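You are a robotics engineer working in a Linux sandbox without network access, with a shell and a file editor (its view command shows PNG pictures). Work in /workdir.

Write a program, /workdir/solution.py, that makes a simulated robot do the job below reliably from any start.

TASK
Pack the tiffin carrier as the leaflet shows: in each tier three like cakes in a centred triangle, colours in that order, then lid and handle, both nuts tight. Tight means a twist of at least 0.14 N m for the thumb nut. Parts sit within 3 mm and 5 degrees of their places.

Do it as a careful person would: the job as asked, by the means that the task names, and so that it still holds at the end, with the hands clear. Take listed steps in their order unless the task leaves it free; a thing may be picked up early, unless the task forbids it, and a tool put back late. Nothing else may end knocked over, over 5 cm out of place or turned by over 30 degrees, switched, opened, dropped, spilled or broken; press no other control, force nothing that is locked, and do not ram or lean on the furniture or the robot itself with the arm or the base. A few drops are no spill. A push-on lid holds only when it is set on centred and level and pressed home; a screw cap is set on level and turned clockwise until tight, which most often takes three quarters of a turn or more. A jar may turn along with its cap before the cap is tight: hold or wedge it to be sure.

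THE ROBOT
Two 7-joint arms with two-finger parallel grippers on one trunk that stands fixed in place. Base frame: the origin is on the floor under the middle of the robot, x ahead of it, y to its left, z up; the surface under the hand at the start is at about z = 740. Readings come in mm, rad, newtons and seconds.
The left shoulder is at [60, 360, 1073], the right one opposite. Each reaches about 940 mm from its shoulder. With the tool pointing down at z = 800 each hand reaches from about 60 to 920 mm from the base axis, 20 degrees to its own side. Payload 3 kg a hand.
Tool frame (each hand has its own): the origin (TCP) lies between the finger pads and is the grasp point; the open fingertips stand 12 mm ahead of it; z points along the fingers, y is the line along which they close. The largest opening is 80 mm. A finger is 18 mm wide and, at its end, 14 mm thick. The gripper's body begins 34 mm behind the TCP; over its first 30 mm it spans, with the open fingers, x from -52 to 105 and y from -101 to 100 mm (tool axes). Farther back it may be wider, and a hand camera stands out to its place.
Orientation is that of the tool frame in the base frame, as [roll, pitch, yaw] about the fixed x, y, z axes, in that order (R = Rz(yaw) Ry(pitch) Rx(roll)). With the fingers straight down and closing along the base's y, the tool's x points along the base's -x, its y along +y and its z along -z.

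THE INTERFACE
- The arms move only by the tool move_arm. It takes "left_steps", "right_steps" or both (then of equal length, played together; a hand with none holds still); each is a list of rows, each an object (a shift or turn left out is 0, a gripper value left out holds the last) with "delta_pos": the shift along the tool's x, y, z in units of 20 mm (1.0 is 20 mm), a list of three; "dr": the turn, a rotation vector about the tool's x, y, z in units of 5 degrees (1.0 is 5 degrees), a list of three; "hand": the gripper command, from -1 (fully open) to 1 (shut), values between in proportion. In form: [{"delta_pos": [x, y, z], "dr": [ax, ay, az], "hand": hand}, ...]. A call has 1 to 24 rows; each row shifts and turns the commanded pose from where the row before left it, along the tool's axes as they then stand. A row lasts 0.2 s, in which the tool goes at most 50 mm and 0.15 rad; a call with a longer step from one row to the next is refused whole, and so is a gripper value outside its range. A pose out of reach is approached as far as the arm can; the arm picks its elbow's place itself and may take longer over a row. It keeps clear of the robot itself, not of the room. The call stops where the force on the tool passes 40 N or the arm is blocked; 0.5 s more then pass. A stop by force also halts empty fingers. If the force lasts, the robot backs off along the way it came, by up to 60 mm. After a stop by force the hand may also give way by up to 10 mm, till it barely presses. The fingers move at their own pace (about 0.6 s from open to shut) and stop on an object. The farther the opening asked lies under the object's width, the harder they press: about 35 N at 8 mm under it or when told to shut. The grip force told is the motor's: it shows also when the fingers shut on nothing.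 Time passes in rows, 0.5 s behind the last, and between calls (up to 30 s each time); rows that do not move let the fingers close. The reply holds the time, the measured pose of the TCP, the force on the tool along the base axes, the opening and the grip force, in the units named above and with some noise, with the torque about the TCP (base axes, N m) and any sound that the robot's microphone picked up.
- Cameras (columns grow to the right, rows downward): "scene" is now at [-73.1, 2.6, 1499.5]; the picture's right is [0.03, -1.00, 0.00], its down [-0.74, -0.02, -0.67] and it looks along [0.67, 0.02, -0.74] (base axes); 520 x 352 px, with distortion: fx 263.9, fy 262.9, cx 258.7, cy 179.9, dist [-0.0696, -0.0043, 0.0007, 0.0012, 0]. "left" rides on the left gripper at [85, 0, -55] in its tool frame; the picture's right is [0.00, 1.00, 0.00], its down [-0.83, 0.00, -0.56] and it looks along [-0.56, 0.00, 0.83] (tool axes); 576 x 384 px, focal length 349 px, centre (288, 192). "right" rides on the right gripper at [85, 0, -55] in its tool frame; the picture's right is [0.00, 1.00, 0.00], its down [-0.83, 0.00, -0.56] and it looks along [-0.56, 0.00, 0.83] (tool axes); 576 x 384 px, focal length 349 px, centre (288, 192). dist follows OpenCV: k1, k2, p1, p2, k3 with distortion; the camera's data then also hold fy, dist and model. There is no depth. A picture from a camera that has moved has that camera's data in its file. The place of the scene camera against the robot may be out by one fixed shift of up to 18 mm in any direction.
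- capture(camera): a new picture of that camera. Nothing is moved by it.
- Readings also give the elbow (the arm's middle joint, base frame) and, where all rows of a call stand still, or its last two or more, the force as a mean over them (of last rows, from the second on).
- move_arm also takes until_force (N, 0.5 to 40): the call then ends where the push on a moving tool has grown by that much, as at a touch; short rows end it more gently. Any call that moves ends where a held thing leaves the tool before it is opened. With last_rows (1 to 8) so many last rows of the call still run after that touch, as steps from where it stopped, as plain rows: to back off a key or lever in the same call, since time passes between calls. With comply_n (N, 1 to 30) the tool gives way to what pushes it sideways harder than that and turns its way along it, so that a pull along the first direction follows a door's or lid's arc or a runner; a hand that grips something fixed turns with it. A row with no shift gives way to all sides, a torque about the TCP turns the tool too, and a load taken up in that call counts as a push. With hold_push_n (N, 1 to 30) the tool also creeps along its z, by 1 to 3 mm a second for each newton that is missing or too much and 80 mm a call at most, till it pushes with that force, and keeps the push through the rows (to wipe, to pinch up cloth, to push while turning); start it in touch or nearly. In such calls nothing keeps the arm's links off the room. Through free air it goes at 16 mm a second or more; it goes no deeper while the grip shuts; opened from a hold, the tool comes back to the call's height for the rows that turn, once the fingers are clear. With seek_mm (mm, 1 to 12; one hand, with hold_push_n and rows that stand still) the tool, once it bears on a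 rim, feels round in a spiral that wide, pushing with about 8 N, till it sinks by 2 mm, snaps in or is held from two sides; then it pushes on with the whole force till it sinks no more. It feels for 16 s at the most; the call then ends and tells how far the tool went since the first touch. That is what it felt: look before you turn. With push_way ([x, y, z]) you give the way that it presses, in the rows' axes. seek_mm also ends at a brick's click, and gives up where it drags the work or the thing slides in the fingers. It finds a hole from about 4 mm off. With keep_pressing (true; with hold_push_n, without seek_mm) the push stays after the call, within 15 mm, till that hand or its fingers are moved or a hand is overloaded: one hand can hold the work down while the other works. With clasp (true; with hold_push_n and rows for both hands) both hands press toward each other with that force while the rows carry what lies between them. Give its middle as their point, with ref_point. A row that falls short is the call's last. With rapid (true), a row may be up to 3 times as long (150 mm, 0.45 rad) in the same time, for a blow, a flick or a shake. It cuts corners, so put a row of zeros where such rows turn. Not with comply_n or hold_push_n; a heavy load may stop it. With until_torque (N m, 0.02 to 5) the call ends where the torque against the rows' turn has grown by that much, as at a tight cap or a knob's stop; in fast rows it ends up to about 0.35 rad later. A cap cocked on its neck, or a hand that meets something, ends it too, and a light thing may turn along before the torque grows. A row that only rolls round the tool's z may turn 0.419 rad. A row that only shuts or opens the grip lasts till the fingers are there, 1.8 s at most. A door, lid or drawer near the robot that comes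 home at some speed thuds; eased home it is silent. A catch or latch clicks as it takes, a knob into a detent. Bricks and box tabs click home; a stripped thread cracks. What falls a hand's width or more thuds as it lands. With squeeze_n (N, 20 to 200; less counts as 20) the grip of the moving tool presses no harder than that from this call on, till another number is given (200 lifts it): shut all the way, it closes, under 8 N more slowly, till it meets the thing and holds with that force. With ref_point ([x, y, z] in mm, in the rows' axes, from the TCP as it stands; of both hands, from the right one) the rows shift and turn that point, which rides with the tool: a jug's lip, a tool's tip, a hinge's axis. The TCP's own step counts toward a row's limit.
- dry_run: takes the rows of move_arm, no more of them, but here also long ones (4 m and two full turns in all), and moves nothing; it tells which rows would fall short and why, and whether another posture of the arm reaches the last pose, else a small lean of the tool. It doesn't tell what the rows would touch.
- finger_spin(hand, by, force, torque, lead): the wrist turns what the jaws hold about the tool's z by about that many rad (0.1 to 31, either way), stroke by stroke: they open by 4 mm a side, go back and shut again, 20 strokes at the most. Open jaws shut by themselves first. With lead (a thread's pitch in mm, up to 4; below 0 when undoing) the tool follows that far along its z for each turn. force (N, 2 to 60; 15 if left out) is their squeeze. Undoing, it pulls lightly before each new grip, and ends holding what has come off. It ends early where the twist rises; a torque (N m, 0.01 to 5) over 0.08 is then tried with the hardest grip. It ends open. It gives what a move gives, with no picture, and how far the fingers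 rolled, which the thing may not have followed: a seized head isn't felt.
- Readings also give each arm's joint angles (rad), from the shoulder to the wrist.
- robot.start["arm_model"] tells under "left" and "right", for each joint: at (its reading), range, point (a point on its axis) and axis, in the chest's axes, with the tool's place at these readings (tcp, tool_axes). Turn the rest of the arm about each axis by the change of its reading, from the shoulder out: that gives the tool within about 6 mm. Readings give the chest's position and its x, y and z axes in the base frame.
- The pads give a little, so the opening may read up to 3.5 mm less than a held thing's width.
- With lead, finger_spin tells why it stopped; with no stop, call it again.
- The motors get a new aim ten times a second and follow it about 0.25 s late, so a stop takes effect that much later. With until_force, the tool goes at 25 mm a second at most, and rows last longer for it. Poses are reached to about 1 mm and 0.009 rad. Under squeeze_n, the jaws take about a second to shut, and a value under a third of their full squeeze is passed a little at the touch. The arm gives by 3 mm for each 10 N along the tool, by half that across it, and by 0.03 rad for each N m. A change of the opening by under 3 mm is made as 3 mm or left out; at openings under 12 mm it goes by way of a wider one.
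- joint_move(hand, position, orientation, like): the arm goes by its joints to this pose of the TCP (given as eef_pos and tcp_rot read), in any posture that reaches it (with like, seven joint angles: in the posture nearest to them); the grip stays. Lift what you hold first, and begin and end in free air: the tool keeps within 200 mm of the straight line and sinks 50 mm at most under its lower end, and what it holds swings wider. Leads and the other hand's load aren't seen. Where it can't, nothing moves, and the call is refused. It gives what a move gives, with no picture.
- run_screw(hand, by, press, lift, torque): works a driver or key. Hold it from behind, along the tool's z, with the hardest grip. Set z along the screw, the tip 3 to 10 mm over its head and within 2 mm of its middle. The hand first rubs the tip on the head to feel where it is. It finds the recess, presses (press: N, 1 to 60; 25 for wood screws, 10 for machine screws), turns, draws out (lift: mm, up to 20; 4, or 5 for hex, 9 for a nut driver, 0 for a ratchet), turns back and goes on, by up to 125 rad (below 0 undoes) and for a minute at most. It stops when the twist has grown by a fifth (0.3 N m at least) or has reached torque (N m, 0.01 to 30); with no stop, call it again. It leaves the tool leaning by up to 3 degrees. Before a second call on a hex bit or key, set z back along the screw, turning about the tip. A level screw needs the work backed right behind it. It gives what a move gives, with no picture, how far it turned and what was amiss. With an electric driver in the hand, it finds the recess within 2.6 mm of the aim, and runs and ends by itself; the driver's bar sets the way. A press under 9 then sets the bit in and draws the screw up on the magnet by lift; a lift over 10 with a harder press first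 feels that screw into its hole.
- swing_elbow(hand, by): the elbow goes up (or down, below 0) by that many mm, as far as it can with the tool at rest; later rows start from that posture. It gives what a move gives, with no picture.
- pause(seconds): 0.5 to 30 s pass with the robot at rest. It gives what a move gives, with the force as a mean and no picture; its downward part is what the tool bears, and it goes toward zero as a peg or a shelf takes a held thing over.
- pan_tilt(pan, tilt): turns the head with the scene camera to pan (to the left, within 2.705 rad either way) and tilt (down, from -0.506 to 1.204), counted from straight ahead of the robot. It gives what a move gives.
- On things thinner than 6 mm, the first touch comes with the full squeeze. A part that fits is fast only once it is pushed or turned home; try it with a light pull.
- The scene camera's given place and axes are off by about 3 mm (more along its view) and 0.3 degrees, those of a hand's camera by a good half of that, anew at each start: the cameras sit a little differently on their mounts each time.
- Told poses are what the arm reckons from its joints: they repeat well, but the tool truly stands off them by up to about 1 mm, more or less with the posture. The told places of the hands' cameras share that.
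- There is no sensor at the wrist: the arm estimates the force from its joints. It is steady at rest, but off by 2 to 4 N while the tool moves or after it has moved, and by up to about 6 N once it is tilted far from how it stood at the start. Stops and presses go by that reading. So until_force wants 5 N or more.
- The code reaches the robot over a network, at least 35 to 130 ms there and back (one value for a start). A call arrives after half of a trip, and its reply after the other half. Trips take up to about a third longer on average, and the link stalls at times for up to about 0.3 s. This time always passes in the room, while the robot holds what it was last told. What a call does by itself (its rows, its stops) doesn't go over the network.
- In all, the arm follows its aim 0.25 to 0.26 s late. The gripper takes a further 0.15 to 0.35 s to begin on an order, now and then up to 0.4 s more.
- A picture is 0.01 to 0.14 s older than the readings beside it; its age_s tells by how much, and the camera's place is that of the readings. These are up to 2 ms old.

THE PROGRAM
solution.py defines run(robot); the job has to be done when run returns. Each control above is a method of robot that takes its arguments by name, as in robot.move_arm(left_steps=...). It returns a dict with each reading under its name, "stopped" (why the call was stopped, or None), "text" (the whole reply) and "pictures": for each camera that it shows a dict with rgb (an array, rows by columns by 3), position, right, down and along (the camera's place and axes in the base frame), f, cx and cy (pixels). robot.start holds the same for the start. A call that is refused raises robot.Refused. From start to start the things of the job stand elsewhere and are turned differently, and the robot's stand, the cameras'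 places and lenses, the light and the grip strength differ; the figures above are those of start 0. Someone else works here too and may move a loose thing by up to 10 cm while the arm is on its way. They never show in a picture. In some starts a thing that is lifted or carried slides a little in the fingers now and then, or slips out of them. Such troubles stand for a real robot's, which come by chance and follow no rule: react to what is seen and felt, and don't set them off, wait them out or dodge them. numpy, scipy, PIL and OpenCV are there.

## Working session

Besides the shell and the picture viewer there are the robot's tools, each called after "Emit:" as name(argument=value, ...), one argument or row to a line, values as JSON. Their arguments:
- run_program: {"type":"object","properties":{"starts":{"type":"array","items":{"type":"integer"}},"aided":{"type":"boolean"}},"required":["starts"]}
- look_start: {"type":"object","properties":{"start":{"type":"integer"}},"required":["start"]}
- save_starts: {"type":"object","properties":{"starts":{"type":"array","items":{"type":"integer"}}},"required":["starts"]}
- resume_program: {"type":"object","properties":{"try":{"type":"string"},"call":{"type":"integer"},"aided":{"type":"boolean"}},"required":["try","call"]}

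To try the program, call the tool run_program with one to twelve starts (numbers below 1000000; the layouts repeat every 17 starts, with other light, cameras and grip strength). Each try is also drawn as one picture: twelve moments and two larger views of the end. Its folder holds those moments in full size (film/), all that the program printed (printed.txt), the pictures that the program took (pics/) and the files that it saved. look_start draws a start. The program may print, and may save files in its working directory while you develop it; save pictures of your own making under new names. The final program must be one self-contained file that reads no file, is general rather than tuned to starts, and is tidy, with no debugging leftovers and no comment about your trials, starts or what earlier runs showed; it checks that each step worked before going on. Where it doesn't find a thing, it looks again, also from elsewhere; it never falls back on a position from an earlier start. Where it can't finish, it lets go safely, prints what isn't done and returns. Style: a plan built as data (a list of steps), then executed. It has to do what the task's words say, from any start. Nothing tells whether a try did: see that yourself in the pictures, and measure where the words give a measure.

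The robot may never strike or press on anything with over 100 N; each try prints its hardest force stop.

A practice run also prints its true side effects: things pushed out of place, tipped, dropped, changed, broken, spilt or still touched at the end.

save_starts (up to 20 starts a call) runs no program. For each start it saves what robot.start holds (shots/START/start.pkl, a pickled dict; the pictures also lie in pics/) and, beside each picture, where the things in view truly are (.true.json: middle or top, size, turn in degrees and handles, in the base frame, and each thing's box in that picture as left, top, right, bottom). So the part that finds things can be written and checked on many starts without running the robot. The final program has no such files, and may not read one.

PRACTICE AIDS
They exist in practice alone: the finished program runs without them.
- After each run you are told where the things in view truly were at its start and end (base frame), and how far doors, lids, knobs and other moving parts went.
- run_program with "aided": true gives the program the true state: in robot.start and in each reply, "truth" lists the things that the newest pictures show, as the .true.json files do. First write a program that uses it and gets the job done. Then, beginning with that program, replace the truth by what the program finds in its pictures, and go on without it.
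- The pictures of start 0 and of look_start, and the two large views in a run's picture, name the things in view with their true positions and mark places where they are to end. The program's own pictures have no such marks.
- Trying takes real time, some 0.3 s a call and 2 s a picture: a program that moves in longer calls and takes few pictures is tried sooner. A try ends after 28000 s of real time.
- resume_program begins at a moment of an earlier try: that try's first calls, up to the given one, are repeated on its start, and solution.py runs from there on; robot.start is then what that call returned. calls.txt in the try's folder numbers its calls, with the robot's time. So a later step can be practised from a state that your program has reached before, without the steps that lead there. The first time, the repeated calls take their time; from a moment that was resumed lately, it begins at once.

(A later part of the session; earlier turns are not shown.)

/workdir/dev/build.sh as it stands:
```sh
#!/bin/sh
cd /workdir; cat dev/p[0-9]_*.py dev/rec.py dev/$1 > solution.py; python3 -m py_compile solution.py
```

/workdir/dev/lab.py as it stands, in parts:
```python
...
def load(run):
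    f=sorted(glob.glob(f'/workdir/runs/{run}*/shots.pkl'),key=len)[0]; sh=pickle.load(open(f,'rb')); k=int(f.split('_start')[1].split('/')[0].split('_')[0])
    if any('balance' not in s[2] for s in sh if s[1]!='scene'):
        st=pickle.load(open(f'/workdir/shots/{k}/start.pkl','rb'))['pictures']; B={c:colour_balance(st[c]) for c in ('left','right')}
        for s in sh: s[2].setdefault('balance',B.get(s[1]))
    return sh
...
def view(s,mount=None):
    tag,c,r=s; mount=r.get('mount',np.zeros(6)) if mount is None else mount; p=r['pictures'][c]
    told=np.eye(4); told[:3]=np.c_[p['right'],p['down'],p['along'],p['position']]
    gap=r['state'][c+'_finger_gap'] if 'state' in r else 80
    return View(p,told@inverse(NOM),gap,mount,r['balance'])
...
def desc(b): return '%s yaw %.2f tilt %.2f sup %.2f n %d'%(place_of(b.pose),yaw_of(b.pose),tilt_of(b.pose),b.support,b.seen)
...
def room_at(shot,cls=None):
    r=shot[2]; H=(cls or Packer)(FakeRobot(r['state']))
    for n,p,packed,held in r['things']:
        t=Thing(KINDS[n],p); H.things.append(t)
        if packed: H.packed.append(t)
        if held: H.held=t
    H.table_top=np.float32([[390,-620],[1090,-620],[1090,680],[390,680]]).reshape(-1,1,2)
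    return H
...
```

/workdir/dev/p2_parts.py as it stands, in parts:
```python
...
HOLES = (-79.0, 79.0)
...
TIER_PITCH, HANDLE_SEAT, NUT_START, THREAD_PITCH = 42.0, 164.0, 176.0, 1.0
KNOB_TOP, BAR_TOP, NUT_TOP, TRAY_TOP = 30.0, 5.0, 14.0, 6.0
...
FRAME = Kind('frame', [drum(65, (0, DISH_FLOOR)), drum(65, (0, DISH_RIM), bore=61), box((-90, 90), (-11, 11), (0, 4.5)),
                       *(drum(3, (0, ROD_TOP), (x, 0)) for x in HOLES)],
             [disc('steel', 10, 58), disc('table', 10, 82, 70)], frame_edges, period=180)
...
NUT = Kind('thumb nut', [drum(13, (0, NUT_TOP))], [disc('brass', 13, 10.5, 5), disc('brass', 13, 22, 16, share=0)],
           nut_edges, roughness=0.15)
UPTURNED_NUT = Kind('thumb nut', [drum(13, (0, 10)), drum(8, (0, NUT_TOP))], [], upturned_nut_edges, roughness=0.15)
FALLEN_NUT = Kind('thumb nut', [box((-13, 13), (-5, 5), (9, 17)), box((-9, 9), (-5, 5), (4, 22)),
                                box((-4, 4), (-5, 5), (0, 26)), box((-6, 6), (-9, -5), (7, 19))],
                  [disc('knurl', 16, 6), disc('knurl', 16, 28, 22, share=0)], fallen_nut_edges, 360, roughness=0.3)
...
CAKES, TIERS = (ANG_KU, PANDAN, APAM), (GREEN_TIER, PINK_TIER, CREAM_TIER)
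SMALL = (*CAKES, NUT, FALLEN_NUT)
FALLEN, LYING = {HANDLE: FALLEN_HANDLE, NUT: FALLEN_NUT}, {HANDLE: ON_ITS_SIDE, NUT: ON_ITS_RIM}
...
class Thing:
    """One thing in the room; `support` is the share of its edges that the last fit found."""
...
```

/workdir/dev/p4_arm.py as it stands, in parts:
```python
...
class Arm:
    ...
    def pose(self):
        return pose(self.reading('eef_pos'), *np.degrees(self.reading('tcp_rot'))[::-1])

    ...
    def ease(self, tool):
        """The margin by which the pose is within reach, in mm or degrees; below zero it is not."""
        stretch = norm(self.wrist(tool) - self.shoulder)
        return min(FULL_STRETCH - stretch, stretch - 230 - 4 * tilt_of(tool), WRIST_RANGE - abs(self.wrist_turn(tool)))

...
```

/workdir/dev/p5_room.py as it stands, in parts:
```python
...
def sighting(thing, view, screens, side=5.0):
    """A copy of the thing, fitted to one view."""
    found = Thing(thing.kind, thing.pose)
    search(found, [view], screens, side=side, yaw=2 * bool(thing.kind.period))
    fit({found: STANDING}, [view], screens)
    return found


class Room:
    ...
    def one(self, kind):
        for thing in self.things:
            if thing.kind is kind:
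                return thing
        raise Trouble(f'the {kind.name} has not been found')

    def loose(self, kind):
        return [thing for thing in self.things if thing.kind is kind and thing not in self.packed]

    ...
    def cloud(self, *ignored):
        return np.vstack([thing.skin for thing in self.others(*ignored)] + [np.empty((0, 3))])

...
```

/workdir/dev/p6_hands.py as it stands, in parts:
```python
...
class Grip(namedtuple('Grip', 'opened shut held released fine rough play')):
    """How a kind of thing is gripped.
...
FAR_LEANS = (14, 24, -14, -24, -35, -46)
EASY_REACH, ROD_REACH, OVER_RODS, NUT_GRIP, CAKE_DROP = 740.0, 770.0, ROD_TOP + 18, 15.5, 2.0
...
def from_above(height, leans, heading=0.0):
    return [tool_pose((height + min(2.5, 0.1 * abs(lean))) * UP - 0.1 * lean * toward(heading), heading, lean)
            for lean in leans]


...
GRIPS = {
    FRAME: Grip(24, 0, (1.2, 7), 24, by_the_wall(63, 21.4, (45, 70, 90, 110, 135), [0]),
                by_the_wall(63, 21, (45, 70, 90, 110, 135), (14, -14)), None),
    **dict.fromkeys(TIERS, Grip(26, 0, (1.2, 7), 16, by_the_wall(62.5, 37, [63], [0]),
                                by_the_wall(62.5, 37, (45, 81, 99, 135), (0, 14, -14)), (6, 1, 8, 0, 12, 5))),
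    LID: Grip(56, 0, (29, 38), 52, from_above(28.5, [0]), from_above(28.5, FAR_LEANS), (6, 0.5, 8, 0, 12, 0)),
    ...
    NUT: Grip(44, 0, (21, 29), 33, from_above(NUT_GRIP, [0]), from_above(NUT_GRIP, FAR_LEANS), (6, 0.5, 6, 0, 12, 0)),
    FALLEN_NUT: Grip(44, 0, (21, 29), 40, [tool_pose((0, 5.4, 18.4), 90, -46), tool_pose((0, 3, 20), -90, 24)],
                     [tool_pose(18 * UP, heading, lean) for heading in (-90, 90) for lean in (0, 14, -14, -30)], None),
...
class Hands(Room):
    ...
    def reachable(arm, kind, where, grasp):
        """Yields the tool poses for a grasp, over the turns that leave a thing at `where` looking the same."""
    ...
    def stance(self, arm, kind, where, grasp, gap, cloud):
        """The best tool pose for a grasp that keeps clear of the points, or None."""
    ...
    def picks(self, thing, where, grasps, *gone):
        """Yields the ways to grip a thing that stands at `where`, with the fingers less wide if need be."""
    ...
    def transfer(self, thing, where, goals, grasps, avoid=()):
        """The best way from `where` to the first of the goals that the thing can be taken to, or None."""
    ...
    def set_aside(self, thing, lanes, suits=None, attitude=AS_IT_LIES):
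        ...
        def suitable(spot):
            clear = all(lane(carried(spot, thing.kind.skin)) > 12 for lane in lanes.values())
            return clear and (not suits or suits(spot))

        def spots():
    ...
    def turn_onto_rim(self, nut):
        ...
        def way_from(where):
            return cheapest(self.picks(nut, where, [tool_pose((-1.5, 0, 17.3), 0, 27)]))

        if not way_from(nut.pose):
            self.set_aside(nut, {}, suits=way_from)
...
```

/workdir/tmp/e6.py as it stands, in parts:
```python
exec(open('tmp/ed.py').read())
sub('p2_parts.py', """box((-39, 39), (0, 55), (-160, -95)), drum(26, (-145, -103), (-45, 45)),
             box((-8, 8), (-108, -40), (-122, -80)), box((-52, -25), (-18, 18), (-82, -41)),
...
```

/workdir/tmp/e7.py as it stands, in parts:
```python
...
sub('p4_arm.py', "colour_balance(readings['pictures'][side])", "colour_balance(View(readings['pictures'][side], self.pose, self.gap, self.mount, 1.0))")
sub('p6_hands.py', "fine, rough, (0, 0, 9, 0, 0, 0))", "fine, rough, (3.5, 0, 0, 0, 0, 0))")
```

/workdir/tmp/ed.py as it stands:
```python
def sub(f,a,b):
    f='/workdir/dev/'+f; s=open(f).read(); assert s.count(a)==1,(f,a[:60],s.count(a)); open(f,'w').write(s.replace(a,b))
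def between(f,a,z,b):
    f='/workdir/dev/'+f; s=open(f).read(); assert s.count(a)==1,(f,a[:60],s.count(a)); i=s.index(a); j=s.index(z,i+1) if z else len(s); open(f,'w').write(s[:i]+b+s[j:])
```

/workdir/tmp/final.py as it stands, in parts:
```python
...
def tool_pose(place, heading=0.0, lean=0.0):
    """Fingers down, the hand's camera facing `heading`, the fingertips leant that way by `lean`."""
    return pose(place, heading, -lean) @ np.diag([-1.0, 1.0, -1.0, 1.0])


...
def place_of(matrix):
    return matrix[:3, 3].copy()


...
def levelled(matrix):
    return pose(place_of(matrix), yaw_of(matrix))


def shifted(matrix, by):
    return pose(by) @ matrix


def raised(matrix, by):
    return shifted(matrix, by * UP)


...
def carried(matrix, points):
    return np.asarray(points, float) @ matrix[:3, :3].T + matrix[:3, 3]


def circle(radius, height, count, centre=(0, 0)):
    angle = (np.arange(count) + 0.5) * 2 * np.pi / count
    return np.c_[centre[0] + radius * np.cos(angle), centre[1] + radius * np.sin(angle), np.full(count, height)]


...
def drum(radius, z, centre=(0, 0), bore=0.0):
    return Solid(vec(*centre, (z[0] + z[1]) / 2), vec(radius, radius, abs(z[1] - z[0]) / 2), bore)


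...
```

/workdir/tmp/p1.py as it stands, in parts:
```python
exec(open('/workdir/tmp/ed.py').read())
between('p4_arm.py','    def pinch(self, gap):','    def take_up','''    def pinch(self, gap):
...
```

Emit:
resume_program(
  try="084_start204",
  call=858,
)

```text
start 204: the program ran to its end; ended at 3504 s after 820 calls; force stops 0; side effects: none; picture: runs/085_start204/film.png
truly, at the start (base frame, mm): tiffin frame middle [643.0, 101.0, 830.0], turned -92.0 degrees; tiffin tier middle [695.0, 310.0, 763.0], turned -78.0 degrees; ang ku cake middle [422.0, 40.0, 751.0], turned -162.0 degrees; ang ku cake middle [785.0, -260.0, 751.0], turned -114.0 degrees; ang ku cake middle [414.0, -215.0, 751.0], turned -58.0 degrees; tiffin tier middle [718.0, -113.0, 763.0], turned -94.0 degrees; pandan cup cake middle [573.0, -229.0, 757.0], turned -112.0 degrees; pandan cup cake middle [417.0, -132.0, 751.0], turned 4.0 degrees; pandan cup cake middle [685.0, -339.0, 751.0], turned 87.0 degrees; tiffin tier middle [828.0, 552.0, 763.0], turned -171.0 degrees; apam cake middle [416.0, 145.0, 753.0], turned 149.0 degrees; apam cake middle [717.0, -273.0, 753.0], turned 84.0 degrees; apam cake middle [537.0, -60.0, 759.0], turned -111.0 degrees; tiffin lid middle [493.0, 315.0, 755.0], turned -117.0 degrees; tiffin handle middle [503.0, 95.0, 762.0], turned -110.0 degrees; thumb nut middle [859.0, 350.0, 747.0], turned 42.0 degrees
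truly, at the end (base frame, mm): tiffin frame middle [683.0, 27.0, 830.0], turned -93.0 degrees; tiffin tier middle [683.0, 27.0, 771.0], turned -93.0 degrees; tiffin tier middle [684.0, 28.0, 813.0], turned -93.0 degrees; tiffin tier middle [683.0, 28.0, 855.0], turned 87.0 degrees; tiffin lid middle [684.0, 28.0, 889.0], turned -140.0 degrees; tiffin handle middle [684.0, 25.0, 926.0], turned -92.0 degrees; thumb nut middle [679.0, -52.0, 917.0], turned -106.0 degrees; thumb nut middle [687.0, 105.0, 917.0], turned 151.0 degrees
recover: the thumb nut is not under the hand
recover: the thumb nut is not under the hand
recover: the thumb nut is not under the hand
recover: the thumb nut is not under the hand
recover: the thumb nut is not under the hand
recover: the thumb nut is not under the hand
recover: the thumb nut is not under the hand
recover: the thumb nut is not under the hand
True
second thumb nut True
hands clear True
```

```bash
cd /workdir && cut -c1-170 runs/085_start204/notes.txt | grep -A1 "under\|upturned\|taken\|TROUBLE" | grep -v "^--\|carrier" | (head -30; echo ...; tail -16)
```

```text
[12] 1837s l upturned? gap 80.1 grip 0.0 Fz 0.1 thumb nut [580.94 223.34 739.38] yaw 0.0 in hand [-11.34   0.74  94.7 ] tilt 0.0 sup 0.78/59
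        thumb nut [582.97 222.84 739.95] yaw -0.0 in hand [-13.44   0.77  94.12] tilt 0.0 sup 1.00/94
[14] 1850s l under gap 44.0 grip 0.1 Fz -0.9 thumb nut [582.5  223.12 740.  ] yaw -0.0 in hand [30.14  0.06 60.63] tilt 0.0 sup 0.81/185
        thumb nut [582.17 223.32 740.07] yaw -0.0 in hand [30.41 -0.12 60.41] tilt 0.0 sup 0.37/28
[16] 1871s l under gap 44.0 grip 0.0 Fz -0.4 thumb nut [582.22 222.99 740.  ] yaw -0.0 in hand [28.72 -0.12 60.67] tilt 0.0 sup 0.81/185
        thumb nut [581.91 223.61 740.15] yaw -0.0 in hand [29.27 -0.08 60.22] tilt 0.0 sup 0.37/28
[18] 1889s l under gap 44.0 grip 0.1 Fz -0.4 thumb nut [581.99 223.29 740.  ] yaw -0.0 in hand [29.41 -0.45 60.88] tilt 0.0 sup 0.81/185
        thumb nut [581.61 223.75 740.15] yaw -0.0 in hand [29.87 -0.56 60.48] tilt 0.0 sup 0.37/28
[20] 1906s l under gap 44.0 grip 0.1 Fz -0.8 thumb nut [582.24 222.94 740.  ] yaw 0.0 in hand [29.57  0.01 61.25] tilt 0.0 sup 0.81/185
        thumb nut [581.85 223.45 740.17] yaw -0.0 in hand [30.06 -0.08 60.81] tilt 0.0 sup 0.34/26
[22] 1924s l under gap 44.0 grip 0.1 Fz -0.1 thumb nut [582.49 222.95 740.  ] yaw -0.0 in hand [29.9   0.   60.64] tilt 0.0 sup 0.81/185
        thumb nut [581.98 223.45 740.09] yaw -0.0 in hand [30.48 -0.18 60.24] tilt 0.0 sup 0.36/27
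TROUBLE 1923.5 the thumb nut is not under the hand
[35] 1986s l upturned? gap 80.1 grip 0.0 Fz 0.4 thumb nut [580.29 223.36 739.34] yaw 0.0 in hand [-9.47 -0.23 95.7 ] tilt 0.0 sup 0.80/61
        thumb nut [582.25 222.8  739.86] yaw -0.0 in hand [-11.51  -0.28  95.19] tilt 0.0 sup 1.00/94
[37] 1994s l under gap 44.0 grip 0.1 Fz 0.0 thumb nut [582.13 222.9  740.  ] yaw -0.0 in hand [29.23  0.25 60.97] tilt 0.0 sup 0.84/192
        thumb nut [581.24 223.49 740.1 ] yaw -0.0 in hand [30.09 -0.05 60.42] tilt 0.0 sup 0.37/28
[39] 2006s l under gap 44.0 grip 0.0 Fz -0.1 thumb nut [582.3  223.18 740.  ] yaw -0.0 in hand [29.06 -0.65 60.5 ] tilt 0.0 sup 0.84/192
        thumb nut [581.62 223.51 740.05] yaw -0.0 in hand [29.66 -0.96 60.14] tilt 0.0 sup 0.36/27
[41] 2017s l under gap 44.0 grip 0.0 Fz -0.1 thumb nut [582.29 222.81 740.  ] yaw -0.0 in hand [29.45  0.11 60.64] tilt 0.0 sup 0.84/192
        thumb nut [581.75 223.56 740.06] yaw -0.0 in hand [30.24  0.19 60.17] tilt 0.0 sup 0.36/27
[43] 2029s l under gap 44.0 grip 0.1 Fz 0.4 thumb nut [582.19 223.25 740.  ] yaw -0.0 in hand [29.21  0.13 59.86] tilt 0.0 sup 0.84/192
        thumb nut [581.58 223.54 740.09] yaw -0.0 in hand [29.72 -0.15 59.5 ] tilt 0.0 sup 0.36/27
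[45] 2041s l under gap 44.0 grip 0.1 Fz -0.4 thumb nut [582.25 223.2  740.  ] yaw -0.0 in hand [29.42  0.24 60.65] tilt 0.0 sup 0.84/192
        thumb nut [581.47 223.71 740.12] yaw -0.0 in hand [30.17 -0.03 60.14] tilt 0.0 sup 0.37/28
TROUBLE 2040.7 the thumb nut is not under the hand
[58] 2116s l upturned? gap 80.1 grip 0.1 Fz -0.3 thumb nut [580.87 223.35 739.41] yaw 0.0 in hand [-9.07  0.93 97.39] tilt 0.0 sup 0.79/60
        thumb nut [582.8  222.84 739.99] yaw -0.0 in hand [-11.07   0.93  96.81] tilt 0.0 sup 1.00/94
[60] 2131s l under gap 44.0 grip 0.1 Fz -0.2 thumb nut [582.55 222.71 740.  ] yaw -0.0 in hand [30.02  0.56 59.79] tilt 0.0 sup 0.85/193
        thumb nut [582.46 223.84 740.05] yaw -0.0 in hand [30.97  0.86 59.24] tilt 0.0 sup 0.36/27
...
        thumb nut [581.87 223.84 740.13] yaw -0.0 in hand [30.43  0.29 60.45] tilt 0.0 sup 0.37/28
[183] 2922s l under gap 44.0 grip 0.0 Fz -0.4 thumb nut [582.19 223.1  740.  ] yaw -0.0 in hand [29.69  0.15 60.74] tilt 0.0 sup 0.88/201
        thumb nut [582.15 223.64 740.13] yaw -0.0 in hand [30.09  0.29 60.39] tilt 0.0 sup 0.37/28
TROUBLE 2922.3 the thumb nut is not under the hand
[196] 2985s l upturned? gap 80.1 grip 0.1 Fz 1.4 thumb nut [580.36 223.51 739.34] yaw 0.0 in hand [-11.16  -0.04  95.88] tilt 0.0 sup 0.80/61
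        thumb nut [582.34 222.98 739.86] yaw -0.0 in hand [-13.21  -0.07  95.35] tilt 0.0 sup 1.00/94
[198] 2995s l under gap 44.0 grip 0.1 Fz -0.9 thumb nut [582.34 223.1  740.  ] yaw -0.0 in hand [28.35 -1.12 60.74] tilt 0.0 sup 0.88/152
        thumb nut [583.   226.47 739.06] yaw -0.0 in hand [31.83 -1.08 60.03] tilt 0.0 sup 0.67/51
[198] 3002s l taken gap 25.2 grip 44.3 Fz -0.5 thumb nut [583.   226.47 740.  ] yaw -0.0 in hand [ 7.25  0.43 15.95] tilt 0.0 sup 0.88/152
        20.29
[223] 3142s l upturned? gap 80.1 grip 0.0 Fz -0.9 thumb nut [595.33 234.18 739.98] yaw -0.0 in hand [-11.93  -0.3   95.52] tilt 0.0 sup 1.00/76
        thumb nut [597.55 233.67 740.6 ] yaw 0.0 in hand [-14.22  -0.3   94.9 ] tilt 0.0 sup 0.62/58
[227] 3160s l under gap 44.0 grip 0.0 Fz -0.5 thumb nut [595.68 234.68 740.  ] yaw -0.0 in hand [ 0.52 -0.46 65.4 ] tilt 0.0 sup 1.00/213
        thumb nut [595.28 234.28 739.97] yaw 0.0 in hand [ 0.47 -1.01 65.43] tilt 0.0 sup 1.00/76
[227] 3166s l taken gap 24.6 grip 44.3 Fz 0.0 thumb nut [595.46 234.47 740.  ] yaw 0.0 in hand [ 0.15  0.39 15.8 ] tilt 0.0 sup 1.00/213
        2.76
```

```bash
cd /workdir && cat > tmp/e.py <<'E'
exec(open('/workdir/tmp/ed.py').read())
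sub('p2_parts.py','''[drum(13, (0, 10)), drum(8, (0, NUT_TOP))], [], upturned_nut_edges, roughness=0.15)''','''[drum(13, (0, 10)), drum(8, (0, NUT_TOP))], NUT.patches, upturned_nut_edges,
                    roughness=0.15)''')
sub('p2_parts.py','SMALL = (*CAKES, NUT, FALLEN_NUT)','SMALL = (*CAKES, NUT, UPTURNED_NUT, FALLEN_NUT)')
sub('p6_hands.py','''    FALLEN_NUT: Grip(''','''    UPTURNED_NUT: Grip(44, 0, (21, 29), 33, [tool_pose((-1.5, 0, 17.3), 0, 27)], from_above(NUT_GRIP, FAR_LEANS), None),
    FALLEN_NUT: Grip(''')
sub('p6_hands.py','''[tool_pose((-1.5, 0, 17.3), 0, 27)]))

''','''GRIPS[nut.kind].fine))

        nut.kind = UPTURNED_NUT
''')
E
python3 tmp/e.py; cat > tmp/t136.py <<'E'
exec(open('/workdir/dev/lab.py').read())
sh=load('085_start204')
for i in (13,14,16,37,197,198):
    v=view(sh[i]); print(i,[desc(sighting(Thing(k,pose((582.4,223,740))),v,())) for k in (NUT,UPTURNED_NUT)])
E
python3 tmp/t136.py; sh dev/build.sh resume.py
```

```text
13 ['[582.5  223.11 739.65] yaw -0.00 tilt 0.00 sup 0.97 n 74', '[582.88 223.26 739.95] yaw 0.00 tilt 0.01 sup 0.96 n 85']
14 ['[582.17 223.32 740.07] yaw 0.00 tilt 0.00 sup 0.37 n 28', '[582.91 222.15 739.72] yaw 0.00 tilt 0.00 sup 0.93 n 87']
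16 ['[581.91 223.6  740.15] yaw 0.00 tilt 0.00 sup 0.37 n 28', '[582.8  222.04 739.57] yaw 0.00 tilt 0.01 sup 0.92 n 87']
37 ['[581.24 223.49 740.1 ] yaw -0.00 tilt 0.00 sup 0.37 n 28', '[582.46 222.1  739.48] yaw 0.00 tilt 0.01 sup 0.88 n 83']
197 ['[582.34 223.1  739.65] yaw -0.00 tilt 0.00 sup 0.89 n 68', '[582.84 223.21 739.95] yaw -0.00 tilt 0.00 sup 0.96 n 85']
198 ['[583.   226.47 739.06] yaw -0.00 tilt 0.00 sup 0.67 n 51', '[582.27 222.72 740.02] yaw -0.00 tilt 0.02 sup 0.90 n 85']
```

Emit:
resume_program(
  try="084_start204",
  call=858,
)

```text
start 204: the program ran to its end; ended at 2631 s after 386 calls; force stops 0; side effects: none; picture: runs/086_start204/film.png
truly, at the start (base frame, mm): tiffin frame middle [643.0, 101.0, 830.0], turned -92.0 degrees; tiffin tier middle [695.0, 310.0, 763.0], turned -78.0 degrees; ang ku cake middle [422.0, 40.0, 751.0], turned -162.0 degrees; ang ku cake middle [785.0, -260.0, 751.0], turned -114.0 degrees; ang ku cake middle [414.0, -215.0, 751.0], turned -58.0 degrees; tiffin tier middle [718.0, -113.0, 763.0], turned -94.0 degrees; pandan cup cake middle [573.0, -229.0, 757.0], turned -112.0 degrees; pandan cup cake middle [417.0, -132.0, 751.0], turned 4.0 degrees; pandan cup cake middle [685.0, -339.0, 751.0], turned 87.0 degrees; tiffin tier middle [828.0, 552.0, 763.0], turned -171.0 degrees; apam cake middle [416.0, 145.0, 753.0], turned 149.0 degrees; apam cake middle [717.0, -273.0, 753.0], turned 84.0 degrees; apam cake middle [537.0, -60.0, 759.0], turned -111.0 degrees; tiffin lid middle [493.0, 315.0, 755.0], turned -117.0 degrees; tiffin handle middle [503.0, 95.0, 762.0], turned -110.0 degrees; thumb nut middle [859.0, 350.0, 747.0], turned 42.0 degrees
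truly, at the end (base frame, mm): tiffin frame middle [683.0, 27.0, 830.0], turned -93.0 degrees; tiffin tier middle [683.0, 27.0, 771.0], turned -93.0 degrees; tiffin tier middle [683.0, 28.0, 813.0], turned -93.0 degrees; tiffin tier middle [683.0, 28.0, 855.0], turned 87.0 degrees; tiffin lid middle [683.0, 28.0, 889.0], turned -140.0 degrees; tiffin handle middle [683.0, 25.0, 926.0], turned -92.0 degrees; thumb nut middle [679.0, -52.0, 917.0], turned 20.0 degrees; thumb nut middle [686.0, 106.0, 917.0], turned 151.0 degrees
recover: the left arm stopped short: stopped in row 4 (left hand): the held thing left the tool; the commanded pose is now the measured one
True
second thumb nut: no arm can pack the thumb nut
second thumb nut True
hands clear True
```

```bash
cd /workdir && cut -c1-150 runs/086_start204/notes.txt | grep -A1 "under\|upturned\|taken\|TROUBLE\|staging" | grep -v "^--\|carrier" | head -70;  grep "carrier" runs/086_start204/notes.txt | cut -c1-120
```

```text
[12] 1837s l upturned? gap 80.1 grip 0.0 Fz 0.6 thumb nut [580.97 223.2  739.4 ] yaw 0.0 in hand [-9.07  0.04 96.4 ] tilt 0.0 sup 0.80/61
        thumb nut [582.88 222.71 739.97] yaw 0.0 in hand [-11.04   0.05  95.83] tilt 0.0 sup 1.00/94
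[14] 1850s l under gap 44.0 grip 0.0 Fz -0.7 thumb nut [582.76 222.76 740.  ] yaw -0.0 in hand [30.03 -0.13 60.57] tilt 0.0 sup 0.92/159
        thumb nut [583.06 222.15 739.71] yaw 0.0 in hand [29.56 -0.17 61.13] tilt 0.0 sup 0.91/86
[14] 1858s l taken gap 25.5 grip 44.1 Fz 0.0 thumb nut [582.85 222.57 740.  ] yaw -0.0 in hand [ 6.78 -0.06 15.96] tilt 0.0 sup 0.92/159
        19.33
TROUBLE 1861.3 the left arm stopped short: stopped in row 4 (left hand): the held thing left the tool; the commanded pose is now the measured one
[27] 1929s l upturned? gap 80.1 grip 0.0 Fz 0.1 thumb nut [647.27 269.33 739.33] yaw 0.0 in hand [-8.75 -0.07 96.71] tilt 0.0 sup 0.79/60
        thumb nut [649.26 269.05 739.8 ] yaw 0.0 in hand [-10.76  -0.06  96.24] tilt 0.0 sup 1.00/94
[29] 1938s l under gap 44.0 grip 0.0 Fz -1.6 thumb nut [649.81 269.44 740.  ] yaw -0.0 in hand [28.89 -0.21 60.92] tilt 0.0 sup 0.97/221
        thumb nut [649.79 268.73 739.54] yaw 0.0 in hand [28.5  -0.47 61.63] tilt 0.0 sup 0.93/87
[29] 1944s l taken gap 24.4 grip 43.9 Fz 0.3 thumb nut [649.78 269.17 740.  ] yaw -0.0 in hand [ 6.68 -0.01 16.36] tilt 0.0 sup 0.97/221
        20.32
[54] 2076s l upturned? gap 80.1 grip 0.0 Fz -0.1 thumb nut [682.78 271.45 739.97] yaw 0.0 in hand [-9.35  0.92 94.25] tilt 0.0 sup 1.00/76
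        thumb nut [685.   271.16 740.61] yaw 0.0 in hand [-11.58   0.94  93.61] tilt 0.0 sup 0.63/59
[54] 2076s l staging gap 80.1 grip 0.0 Fz -0.1 thumb nut [683.02 272.19 740.  ] yaw -0.0 in hand [-9.48  1.69 94.21] tilt 0.0 sup 1.00/228
[57] 2089s l under gap 44.0 grip 0.0 Fz -0.4 thumb nut [683.23 271.8  740.  ] yaw 0.0 in hand [15.81  0.61 65.73] tilt 0.0 sup 1.00/228
        thumb nut [682.92 271.27 739.93] yaw 0.0 in hand [15.62  0.03 65.84] tilt 0.0 sup 1.00/76
[57] 2095s l taken gap 25.5 grip 44.2 Fz 1.1 thumb nut [683.04 271.55 740.  ] yaw 0.0 in hand [ 2.83  0.5  16.92] tilt 0.0 sup 1.00/228
        8.80
[57] 2110s l staging gap 33.3 grip 0.0 Fz 0.0 thumb nut [680.21 280.2  740.  ] yaw -10.3 in hand [13.83  1.33 60.25] tilt 0.2 sup 1.00/228
[60] 2127s l under gap 44.5 grip 0.1 Fz -0.7 thumb nut [680.27 280.73 740.  ] yaw -0.0 in hand [15.38  0.15 65.74] tilt 0.0 sup 1.00/228
        thumb nut [679.77 280.13 739.96] yaw -0.0 in hand [15.13 -0.58 65.84] tilt 0.0 sup 1.00/76
[60] 2134s l taken gap 25.2 grip 44.2 Fz -0.3 thumb nut [679.97 280.46 740.  ] yaw 0.0 in hand [ 2.99  0.03 16.97] tilt 0.0 sup 1.00/228
        8.79
[60] 2145s l staging gap 33.3 grip 0.0 Fz 0.1 thumb nut [680.62 280.27 739.7 ] yaw 29.8 in hand [13.01  0.49 60.64] tilt 0.2 sup 1.00/228
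[63] 2162s l under gap 44.0 grip 0.0 Fz -0.2 thumb nut [682.18 281.12 740.  ] yaw -0.0 in hand [15.91 -0.04 66.12] tilt 0.0 sup 1.00/228
        thumb nut [681.78 280.81 739.78] yaw 0.0 in hand [15.74 -0.47 66.39] tilt 0.0 sup 1.00/76
[63] 2169s l taken gap 25.5 grip 44.0 Fz -0.1 thumb nut [681.97 280.99 740.  ] yaw 0.0 in hand [ 2.06  0.11 16.7 ] tilt 0.0 sup 1.00/228
        8.98
[63] 2179s l staging gap 32.5 grip 0.0 Fz -1.2 thumb nut [679.97 279.51 739.99] yaw 40.0 in hand [12.54 -0.13 60.57] tilt 0.4 sup 1.00/228
[66] 2196s l under gap 43.7 grip 0.1 Fz -0.7 thumb nut [681.65 279.88 740.  ] yaw -0.0 in hand [16.22 -0.44 65.21] tilt 0.0 sup 1.00/228
        thumb nut [681.16 279.96 739.8 ] yaw 0.0 in hand [16.58 -0.83 65.33] tilt 0.0 sup 1.00/76
[66] 2202s l taken gap 25.2 grip 43.5 Fz -0.2 thumb nut [681.46 279.83 740.  ] yaw 0.0 in hand [ 2.63  0.81 16.86] tilt 0.0 sup 1.00/228
        7.88
TROUBLE 2211.4 no arm can pack the thumb nut
[79] 2271s l upturned? gap 80.1 grip 0.0 Fz 0.8 thumb nut [679.97 279.78 740.01] yaw -0.0 in hand [-9.46 -2.62 96.43] tilt 0.0 sup 1.00/76
        thumb nut [682.2  279.49 740.61] yaw 0.0 in hand [-11.71  -2.63  95.84] tilt 0.0 sup 0.64/60
[83] 2289s l under gap 44.0 grip 0.0 Fz 1.2 thumb nut [680.45 280.15 740.  ] yaw -0.0 in hand [ 0.11 -0.2  65.8 ] tilt 0.0 sup 1.00/228
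        thumb nut [680.03 279.8  739.96] yaw 0.0 in hand [ 0.12 -0.74 65.83] tilt 0.0 sup 1.00/76
[83] 2296s l taken gap 25.2 grip 43.8 Fz 1.0 thumb nut [680.23 279.96 740.  ] yaw 0.0 in hand [-0.3  0.5 14.5] tilt 0.0 sup 1.00/228
        23.90
[11] 1828s l carrier gap 80.1 grip 0.1 Fz 0.5 frame [681.35  28.3  740.38] yaw -92.3  tilt 0.1 sup 0.89/152
[26] 1924s l carrier gap 80.1 grip 0.0 Fz 1.1 frame [681.38  28.46 740.46] yaw -92.4  tilt 0.1 sup 0.89/147
[41] 2016s l carrier gap 80.1 grip 0.0 Fz 1.1 frame [681.31  28.23 740.45] yaw -92.5  tilt 0.2 sup 0.89/150
[53] 2072s l carrier gap 80.1 grip 0.1 Fz 0.9 frame [681.12  28.14 740.45] yaw -92.4  tilt 0.2 sup 0.87/145
[78] 2266s l carrier gap 80.1 grip 0.0 Fz 1.0 frame [681.42  28.32 740.47] yaw -92.4  tilt 0.2 sup 0.88/146
[81] 2279s l carrier gap 80.1 grip 0.1 Fz 1.0 frame [680.99  28.38 740.55] yaw -92.4  tilt 0.2 sup 0.88/145
[84] 2304s l carrier gap 24.9 grip 44.1 Fz -0.2 frame [683.53  27.38 740.53] yaw -92.5  tilt 0.2 sup 0.67/28
```

```bash
cd /workdir && cat > tmp/t137.py <<'E'
exec(open('/workdir/dev/lab.py').read())
sh=load('086_start204')
for i in (58,61,82):
    H=room_at(sh[i]); n=H.loose(NUT)[0]; fr=H.one(FRAME); 
    x=[x for x in HOLES if carried(fr.pose,(x,0,0))[1]<0][0]; goal=levelled(fr.pose)@pose((x,0,NUT_START))
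    for where in (n.pose,pose((680,280,740))):
        w=H.transfer(n,where,[goal],GRIPS[NUT].fine)
        print(i,place_of(where),w and (w.arm.side,w.cost,w.arm.ease(raised(w.tool,60))),[(p.arm.side,round(p.cost)) for p in H.picks(n,where,GRIPS[NUT].fine)], [(a.side,max([a.ease(raised(s.tool,60)) for s in H.reachable(a,NUT,goal,GRIPS[NUT].fine[0])],default=None), bool(H.stance(a,NUT,goal,GRIPS[NUT].fine[0],33,H.cloud(n)))) for a in H.arms])
E
python3 tmp/t137.py
```

```text
58 [680.21 280.2  740.  ] None [] [('left', np.float64(47.114863069925946), True), ('right', np.float64(97.16455365928198), True)]
58 [680. 280. 740.] ('left', np.float64(23.095998050669984), 149.64762064010765) [('left', 22)] [('left', np.float64(47.114863069925946), True), ('right', np.float64(97.16455365928198), True)]
61 [680.62 280.27 739.7 ] None [] [('left', np.float64(47.114863069925946), True), ('right', np.float64(97.16455365928198), True)]
61 [680. 280. 740.] ('left', np.float64(23.095998050669984), 149.64762064010765) [('left', 22)] [('left', np.float64(47.114863069925946), True), ('right', np.float64(97.16455365928198), True)]
82 [680.04 280.61 740.  ] ('left', np.float64(22.350088618156448), 149.7037740661723) [('left', 21)] [('left', np.float64(47.28607171941201), True), ('right', np.float64(97.11087007289302), True)]
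82 [680. 280. 740.] ('left', np.float64(23.017555230529346), 149.64762064010765) [('left', 22)] [('left', np.float64(47.28607171941201), True), ('right', np.float64(97.11087007289302), True)]
```

```bash
cd /workdir && cat > tmp/e.py <<'E'
exec(open('/workdir/tmp/ed.py').read())
sub('p6_hands.py','''            return clear and (not suits or suits(spot))
''','''            return clear and (not suits or all(suits(shifted(spot, slack)) for slack in circle(6, 0, 3)))
''')
E
python3 tmp/e.py; cat tmp/sim3.sh tmp/show3.sh; sed -n 1,200p dev/sim.py
```

```text
export OMP_NUM_THREADS=1 OPENBLAS_NUM_THREADS=1; cd /workdir; (python3 tmp/t83.py "list($1)[::2]" > tmp/$2a.txt 2>&1 &  python3 tmp/t83.py "list($1)[1::2]" > tmp/$2b.txt 2>&1; wait)
cat /workdir/tmp/$1a.txt /workdir/tmp/$1b.txt | sed "s/np.float64//g; s/  */ /g; s/\[ /[/g; s/there is no way to fetch the/NOWAY/g; s/_tier/T/g; s/_cake/C/g; s/thumb_//g" | cut -c1-${2:-300}
exec(open('/workdir/dev/lab.py').read())
import time
class Bot:
    class Refused(Exception): pass
    def __init__(s,state):
        s.start={'chest position':[0,0,1073],'pictures':{c:{'rgb':np.zeros((8,8,3),np.uint8)} for c in ('left','right')},**state}
        s.r=dict(s.start); s.r['time']=0; s.H=None; s.worst=(99,''); s.events=[]
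        for c,y in (('left',520),('right',-520)): s.set(c,tool_pose((450,y,1110))); s.r[c+'_finger_gap']=80; s.r[c+'_grip_force']=0; s.r[c+'_joint angles']=[0]*7
        s.start=dict(s.r)
    def set(s,c,p): s.r[c+'_eef_pos']=place_of(p); s.r[c+'_tcp_rot']=Rotation.from_matrix(p[:3,:3]).as_euler('xyz')
    def pause(s,seconds): s.r['time']+=seconds+.5; return dict(s.r,stopped=None)
    def move_arm(s,**a):
        c='left' if 'left_steps' in a else 'right'; arm=s.H.arms[c=='right']; p=arm.pose; rows=a[c+'_steps']; assert len(rows)<=24
        cloud=s.H.cloud(arm.load,s.H.target) if s.check else None
        for r in rows:
            if 'hand' in r:
                g=40-40*r['hand']; t=s.H.target
                if t and norm(t.place-arm.place)<80 and g<sum(GRIPS[t.kind].held)/2+.1: s.r[c+'_finger_gap']=sum(GRIPS[t.kind].held)/2; s.r[c+'_grip_force']=2
                else: s.r[c+'_finger_gap']=g; s.r[c+'_grip_force']=0
                s.r['time']+=.5
            if 'dr' in r:
                d=np.array(r['delta_pos'])*20; w=np.radians(np.array(r['dr'])*5); assert norm(d)<50 and norm(w)<.15,(d,w)
                p=p@nudged(np.eye(4),np.r_[d,w])
                if arm.ease(p)<-4: s.set(c,p); return dict(s.r,stopped='out of reach %.0f at %s turn %.0f'%(arm.ease(p),place_of(p),arm.wrist_turn(p)))
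                if s.check:
                    k=s.H.clearance(arm,p,s.r[c+'_finger_gap'],cloud,10)
                    if k<s.worst[0]: s.worst=(round(k,1),s.H.doing,place_of(p))
            s.r['time']+=.3 if 'until_force' in a else .2
        s.r['time']+=.6; s.set(c,p); return dict(s.r,stopped=None)
Arm.look=lambda self:None
Arm.press=lambda self,target,force,stride=3:(self.move(target if target[2,3]>self.place[2]-15.5 and False else target,stride),False)[1]
class Sim(Packer):
    target=None; doing=''
    def locate(s,arm,thing):
        s.target=None; s.look_at(arm,thing.place+10*UP,190+1.2*thing.kind.radius,30*arm.sign,-26); s.target=thing; s.doing=thing.kind.name
    def hover(s,way,thing,view): s.travel(way.arm,raised(way.tool,50)); way.arm.set_gap(way.gap); return True
    def fit_carrier(s,views,fresh=()):
        for t in fresh: t.support,t.seen=1,100
    def sight_load(s,arm): return None,0
    def thread(s,arm,over_seat): arm.move(over_seat(176 if arm.load.kind is NUT else 170 if arm.load.kind is HANDLE else 140),8)
    def sight_nut(s,arm,nut,tool):
        s.target=nut; s.doing='spin'
        for turn in (STROKE,0): s.travel(arm,raised(tool@pose(yaw=turn),45))
        return 1
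    def screw_down(s,arm,nut,grasp,turns): arm.set_gap(36); arm.move(grasp()@pose(yaw=STROKE)); arm.move(grasp())
    def lower(s,arm,goal): arm.move(goal@inverse(arm.hold),8)
    def calibrate(s,arm,thing):
        for aside,lean in ((80,-12),(0,15),(0,-25),(-90,-12),(-175,-12)): s.look_at(arm,thing.place+thing.kind.height/3*UP,270,aside*arm.sign,lean)
        arm.mount=arm.mount+1e-6
    def find_moved(s,view,*i): return []
    def slide_frame(s,d,lanes):
        p=s.one(FRAME).pose.copy(); super().slide_frame(d,lanes); effort(p,d.aim)>1 and s.robot.events.append('SLIDE%s%+d'%(place_of(d.aim)[:2].astype(int),round(wrap(yaw_of(d.aim)-yaw_of(p)))))
    def set_aside(s,thing,*a,**k):
        p=thing.place; super().set_aside(thing,*a,**k); s.robot.events.append('%s%s>%s'%(thing.kind.name.replace(' ','_'),p[:2].astype(int),thing.place[:2].astype(int)))
def make(k,check=True,jiggle=None):
    things,top,state=pickle.load(open(f'/workdir/tmp/layout{k}.pkl','rb'))
    b=Bot(state); b.check=check; H=Sim(b); H.robot=b; b.H=H; H.table_top=top
    H.things=[Thing(KINDS[n],p) for n,p in things]
    for t in H.things:
        if t.kind in CAKES: H.ground(t)
    return H

def random_layout(seed):
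    """Parts drawn from the known layouts, relative to the table, with noise."""
    g=np.random.default_rng(seed); L=[pickle.load(open(f'/workdir/tmp/layout{k}.pkl','rb')) for k in range(17)]
    def origin(l): t=l[1].reshape(-1,2); return vec(t[:,0].min(),(t[:,1].min()+t[:,1].max())/2,0)
    k=int(g.integers(17)); H=make(k,False); o=origin(L[k]); H.things=[t for t in H.things if t.kind in (TRAY,LEAFLET)]
    for kind,count in STOCK.items():
        for n in range(count if kind.edges else 0):
            for attempt in range(500):
                l=L[g.integers(17)]; c=[p for nm,p in l[0] if nm==kind.name or kind in CAKES and 'cake' in nm]; p=c[g.integers(len(c))]
                q=place_of(p)-origin(l)+o+vec(*g.normal(0,15+attempt/5,2),0); q[2]=TABLE
                t=Thing(kind,pose(q,yaw_of(p)+g.normal(0,8))); reach=min(level_distance(q,a.shoulder) for a in H.arms)
                if reach>(882 if kind in (*CAKES,NUT) else 820 if kind in TIERS else 770) or H.inside_table(q)<(0 if kind in CAKES else kind.radius*.6): continue
                foot=cKDTree(t.skin[:,:2])
                if all(foot.query(u.skin[:,:2])[0].min()>(22 if u.kind is not TRAY else 6) for u in H.things if not (u.kind is TRAY and kind in CAKES)): break
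            else: raise Exception('no place')
            H.ground(t); H.things.append(t)
    return H
```

```bash
cd /workdir && cat tmp/t83.py; time sh tmp/sim3.sh "[(k,0) for k in range(17)]" m1; sh tmp/show3.sh m1 260
```

```text
"""stress: python3 t83.py "[(layout,seed),...]" """
exec(open('/workdir/dev/sim.py').read())
import traceback
class Rough(Sim):
    def find_parts(s):
        for arm in s.arms: s.make_way_for(arm); arm.set_gap(80)
    def close_on(s,arm,thing,tool):
        s.takes+=1
        if s.takes in s.bad: s.robot.events.append('*'); raise Trouble('injected')
        super().close_on(arm,thing,tool)
def note(*a): pass
TAG=['']
for k,seed in eval(sys.argv[1]):
    H=make(k,False) if k<17 else random_layout(k); H.robot.check=False; H.__class__=Rough; g=np.random.default_rng([k,seed]); H.takes=0
    if seed>=100:
        shot=load('059_start71')[seed-100]; H.things=room_at(shot).things; H.restlessness=3
    H.bad={int(g.integers(1,7))} if seed else set()
    H.chance=np.random.default_rng([k,seed,1])
    for t in H.things:
        if seed and t.kind.edges: t.pose=shifted(t.pose,(*g.normal(0,1.5,2),0))
    t0=time.time(); msg='ok'; tr=[]
    for step in PLAN[1:]:
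        for setbacks in range(4):
            try:
                if setbacks: H.recover()
                step.action(H,*step.arguments); break
            except Trouble as e:
                if 'injected' not in str(e): H.robot.events.append('<%s>'%e)
        else: msg='FAIL '+step.name; break
    f=H.one(FRAME)
    print((k,seed),msg,'%.0fs cpu %.0fs'%(H.robot.r['time'],time.time()-t0),'site',f.place[:2].astype(int),'strain %.0f'%H.strain_at(f.pose),' '.join(H.robot.events),flush=True)
    if msg!='ok': pickle.dump([(t.kind.name,t.pose,t in H.packed) for t in H.things],open(f'/workdir/tmp/fail{k}.pkl','wb'))
Traceback (most recent call last):
 File "/workdir/tmp/t83.py", line 14, in <module>
 H=make(k,False) if k<17 else random_layout(k); H.robot.check=False; H.__class__=Rough; g=np.random.default_rng([k,seed]); H.takes=0
 ~~~~^^^^^^^^^
 File "<string>", line 57, in make
 File "/workdir/dev/p7_pack.py", line 16, in __init__
 super().__init__(robot)
 ~~~~~~~~~~~~~~~~^^^^^^^
 File "/workdir/dev/p6_hands.py", line 69, in __init__
 super().__init__(robot)
 ~~~~~~~~~~~~~~~~^^^^^^^
 File "/workdir/dev/p5_room.py", line 43, in __init__
 self.arms = [Arm(robot, side, readings) for side in ('left', 'right')]
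 ~~~^^^^^^^^^^^^^^^^^^^^^^^
 File "/workdir/dev/p4_arm.py", line 29, in __init__
 self.balance = colour_balance(View(readings['pictures'][side], self.pose, self.gap, self.mount, 1.0))
 ~~~~^^^^^^^^^^^^^^^^^^^^^^^^^^^^^^^^^^^^^^^^^^^^^^^^^^^^^^^^^^^^^^^^^^
 File "/workdir/dev/p3_fit.py", line 24, in __init__
 self.focus, self.centre = picture['f'], vec(picture['cx'], picture['cy']) - 0.5
 ~~~~~~~^^^^^
KeyError: 'f'
Traceback (most recent call last):
 File "/workdir/tmp/t83.py", line 14, in <module>
 H=make(k,False) if k<17 else random_layout(k); H.robot.check=False; H.__class__=Rough; g=np.random.default_rng([k,seed]); H.takes=0
 ~~~~^^^^^^^^^
 File "<string>", line 57, in make
 File "/workdir/dev/p7_pack.py", line 16, in __init__
 super().__init__(robot)
 ~~~~~~~~~~~~~~~~^^^^^^^
 File "/workdir/dev/p6_hands.py", line 69, in __init__
 super().__init__(robot)
 ~~~~~~~~~~~~~~~~^^^^^^^
 File "/workdir/dev/p5_room.py", line 43, in __init__
 self.arms = [Arm(robot, side, readings) for side in ('left', 'right')]
 ~~~^^^^^^^^^^^^^^^^^^^^^^^
 File "/workdir/dev/p4_arm.py", line 29, in __init__
 self.balance = colour_balance(View(readings['pictures'][side], self.pose, self.gap, self.mount, 1.0))
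 ~~~~^^^^^^^^^^^^^^^^^^^^^^^^^^^^^^^^^^^^^^^^^^^^^^^^^^^^^^^^^^^^^^^^^^
 File "/workdir/dev/p3_fit.py", line 24, in __init__
 self.focus, self.centre = picture['f'], vec(picture['cx'], picture['cy']) - 0.5
 ~~~~~~~^^^^^
KeyError: 'f'
real	0m0.666s
user	0m1.060s
sys	0m0.131s
```

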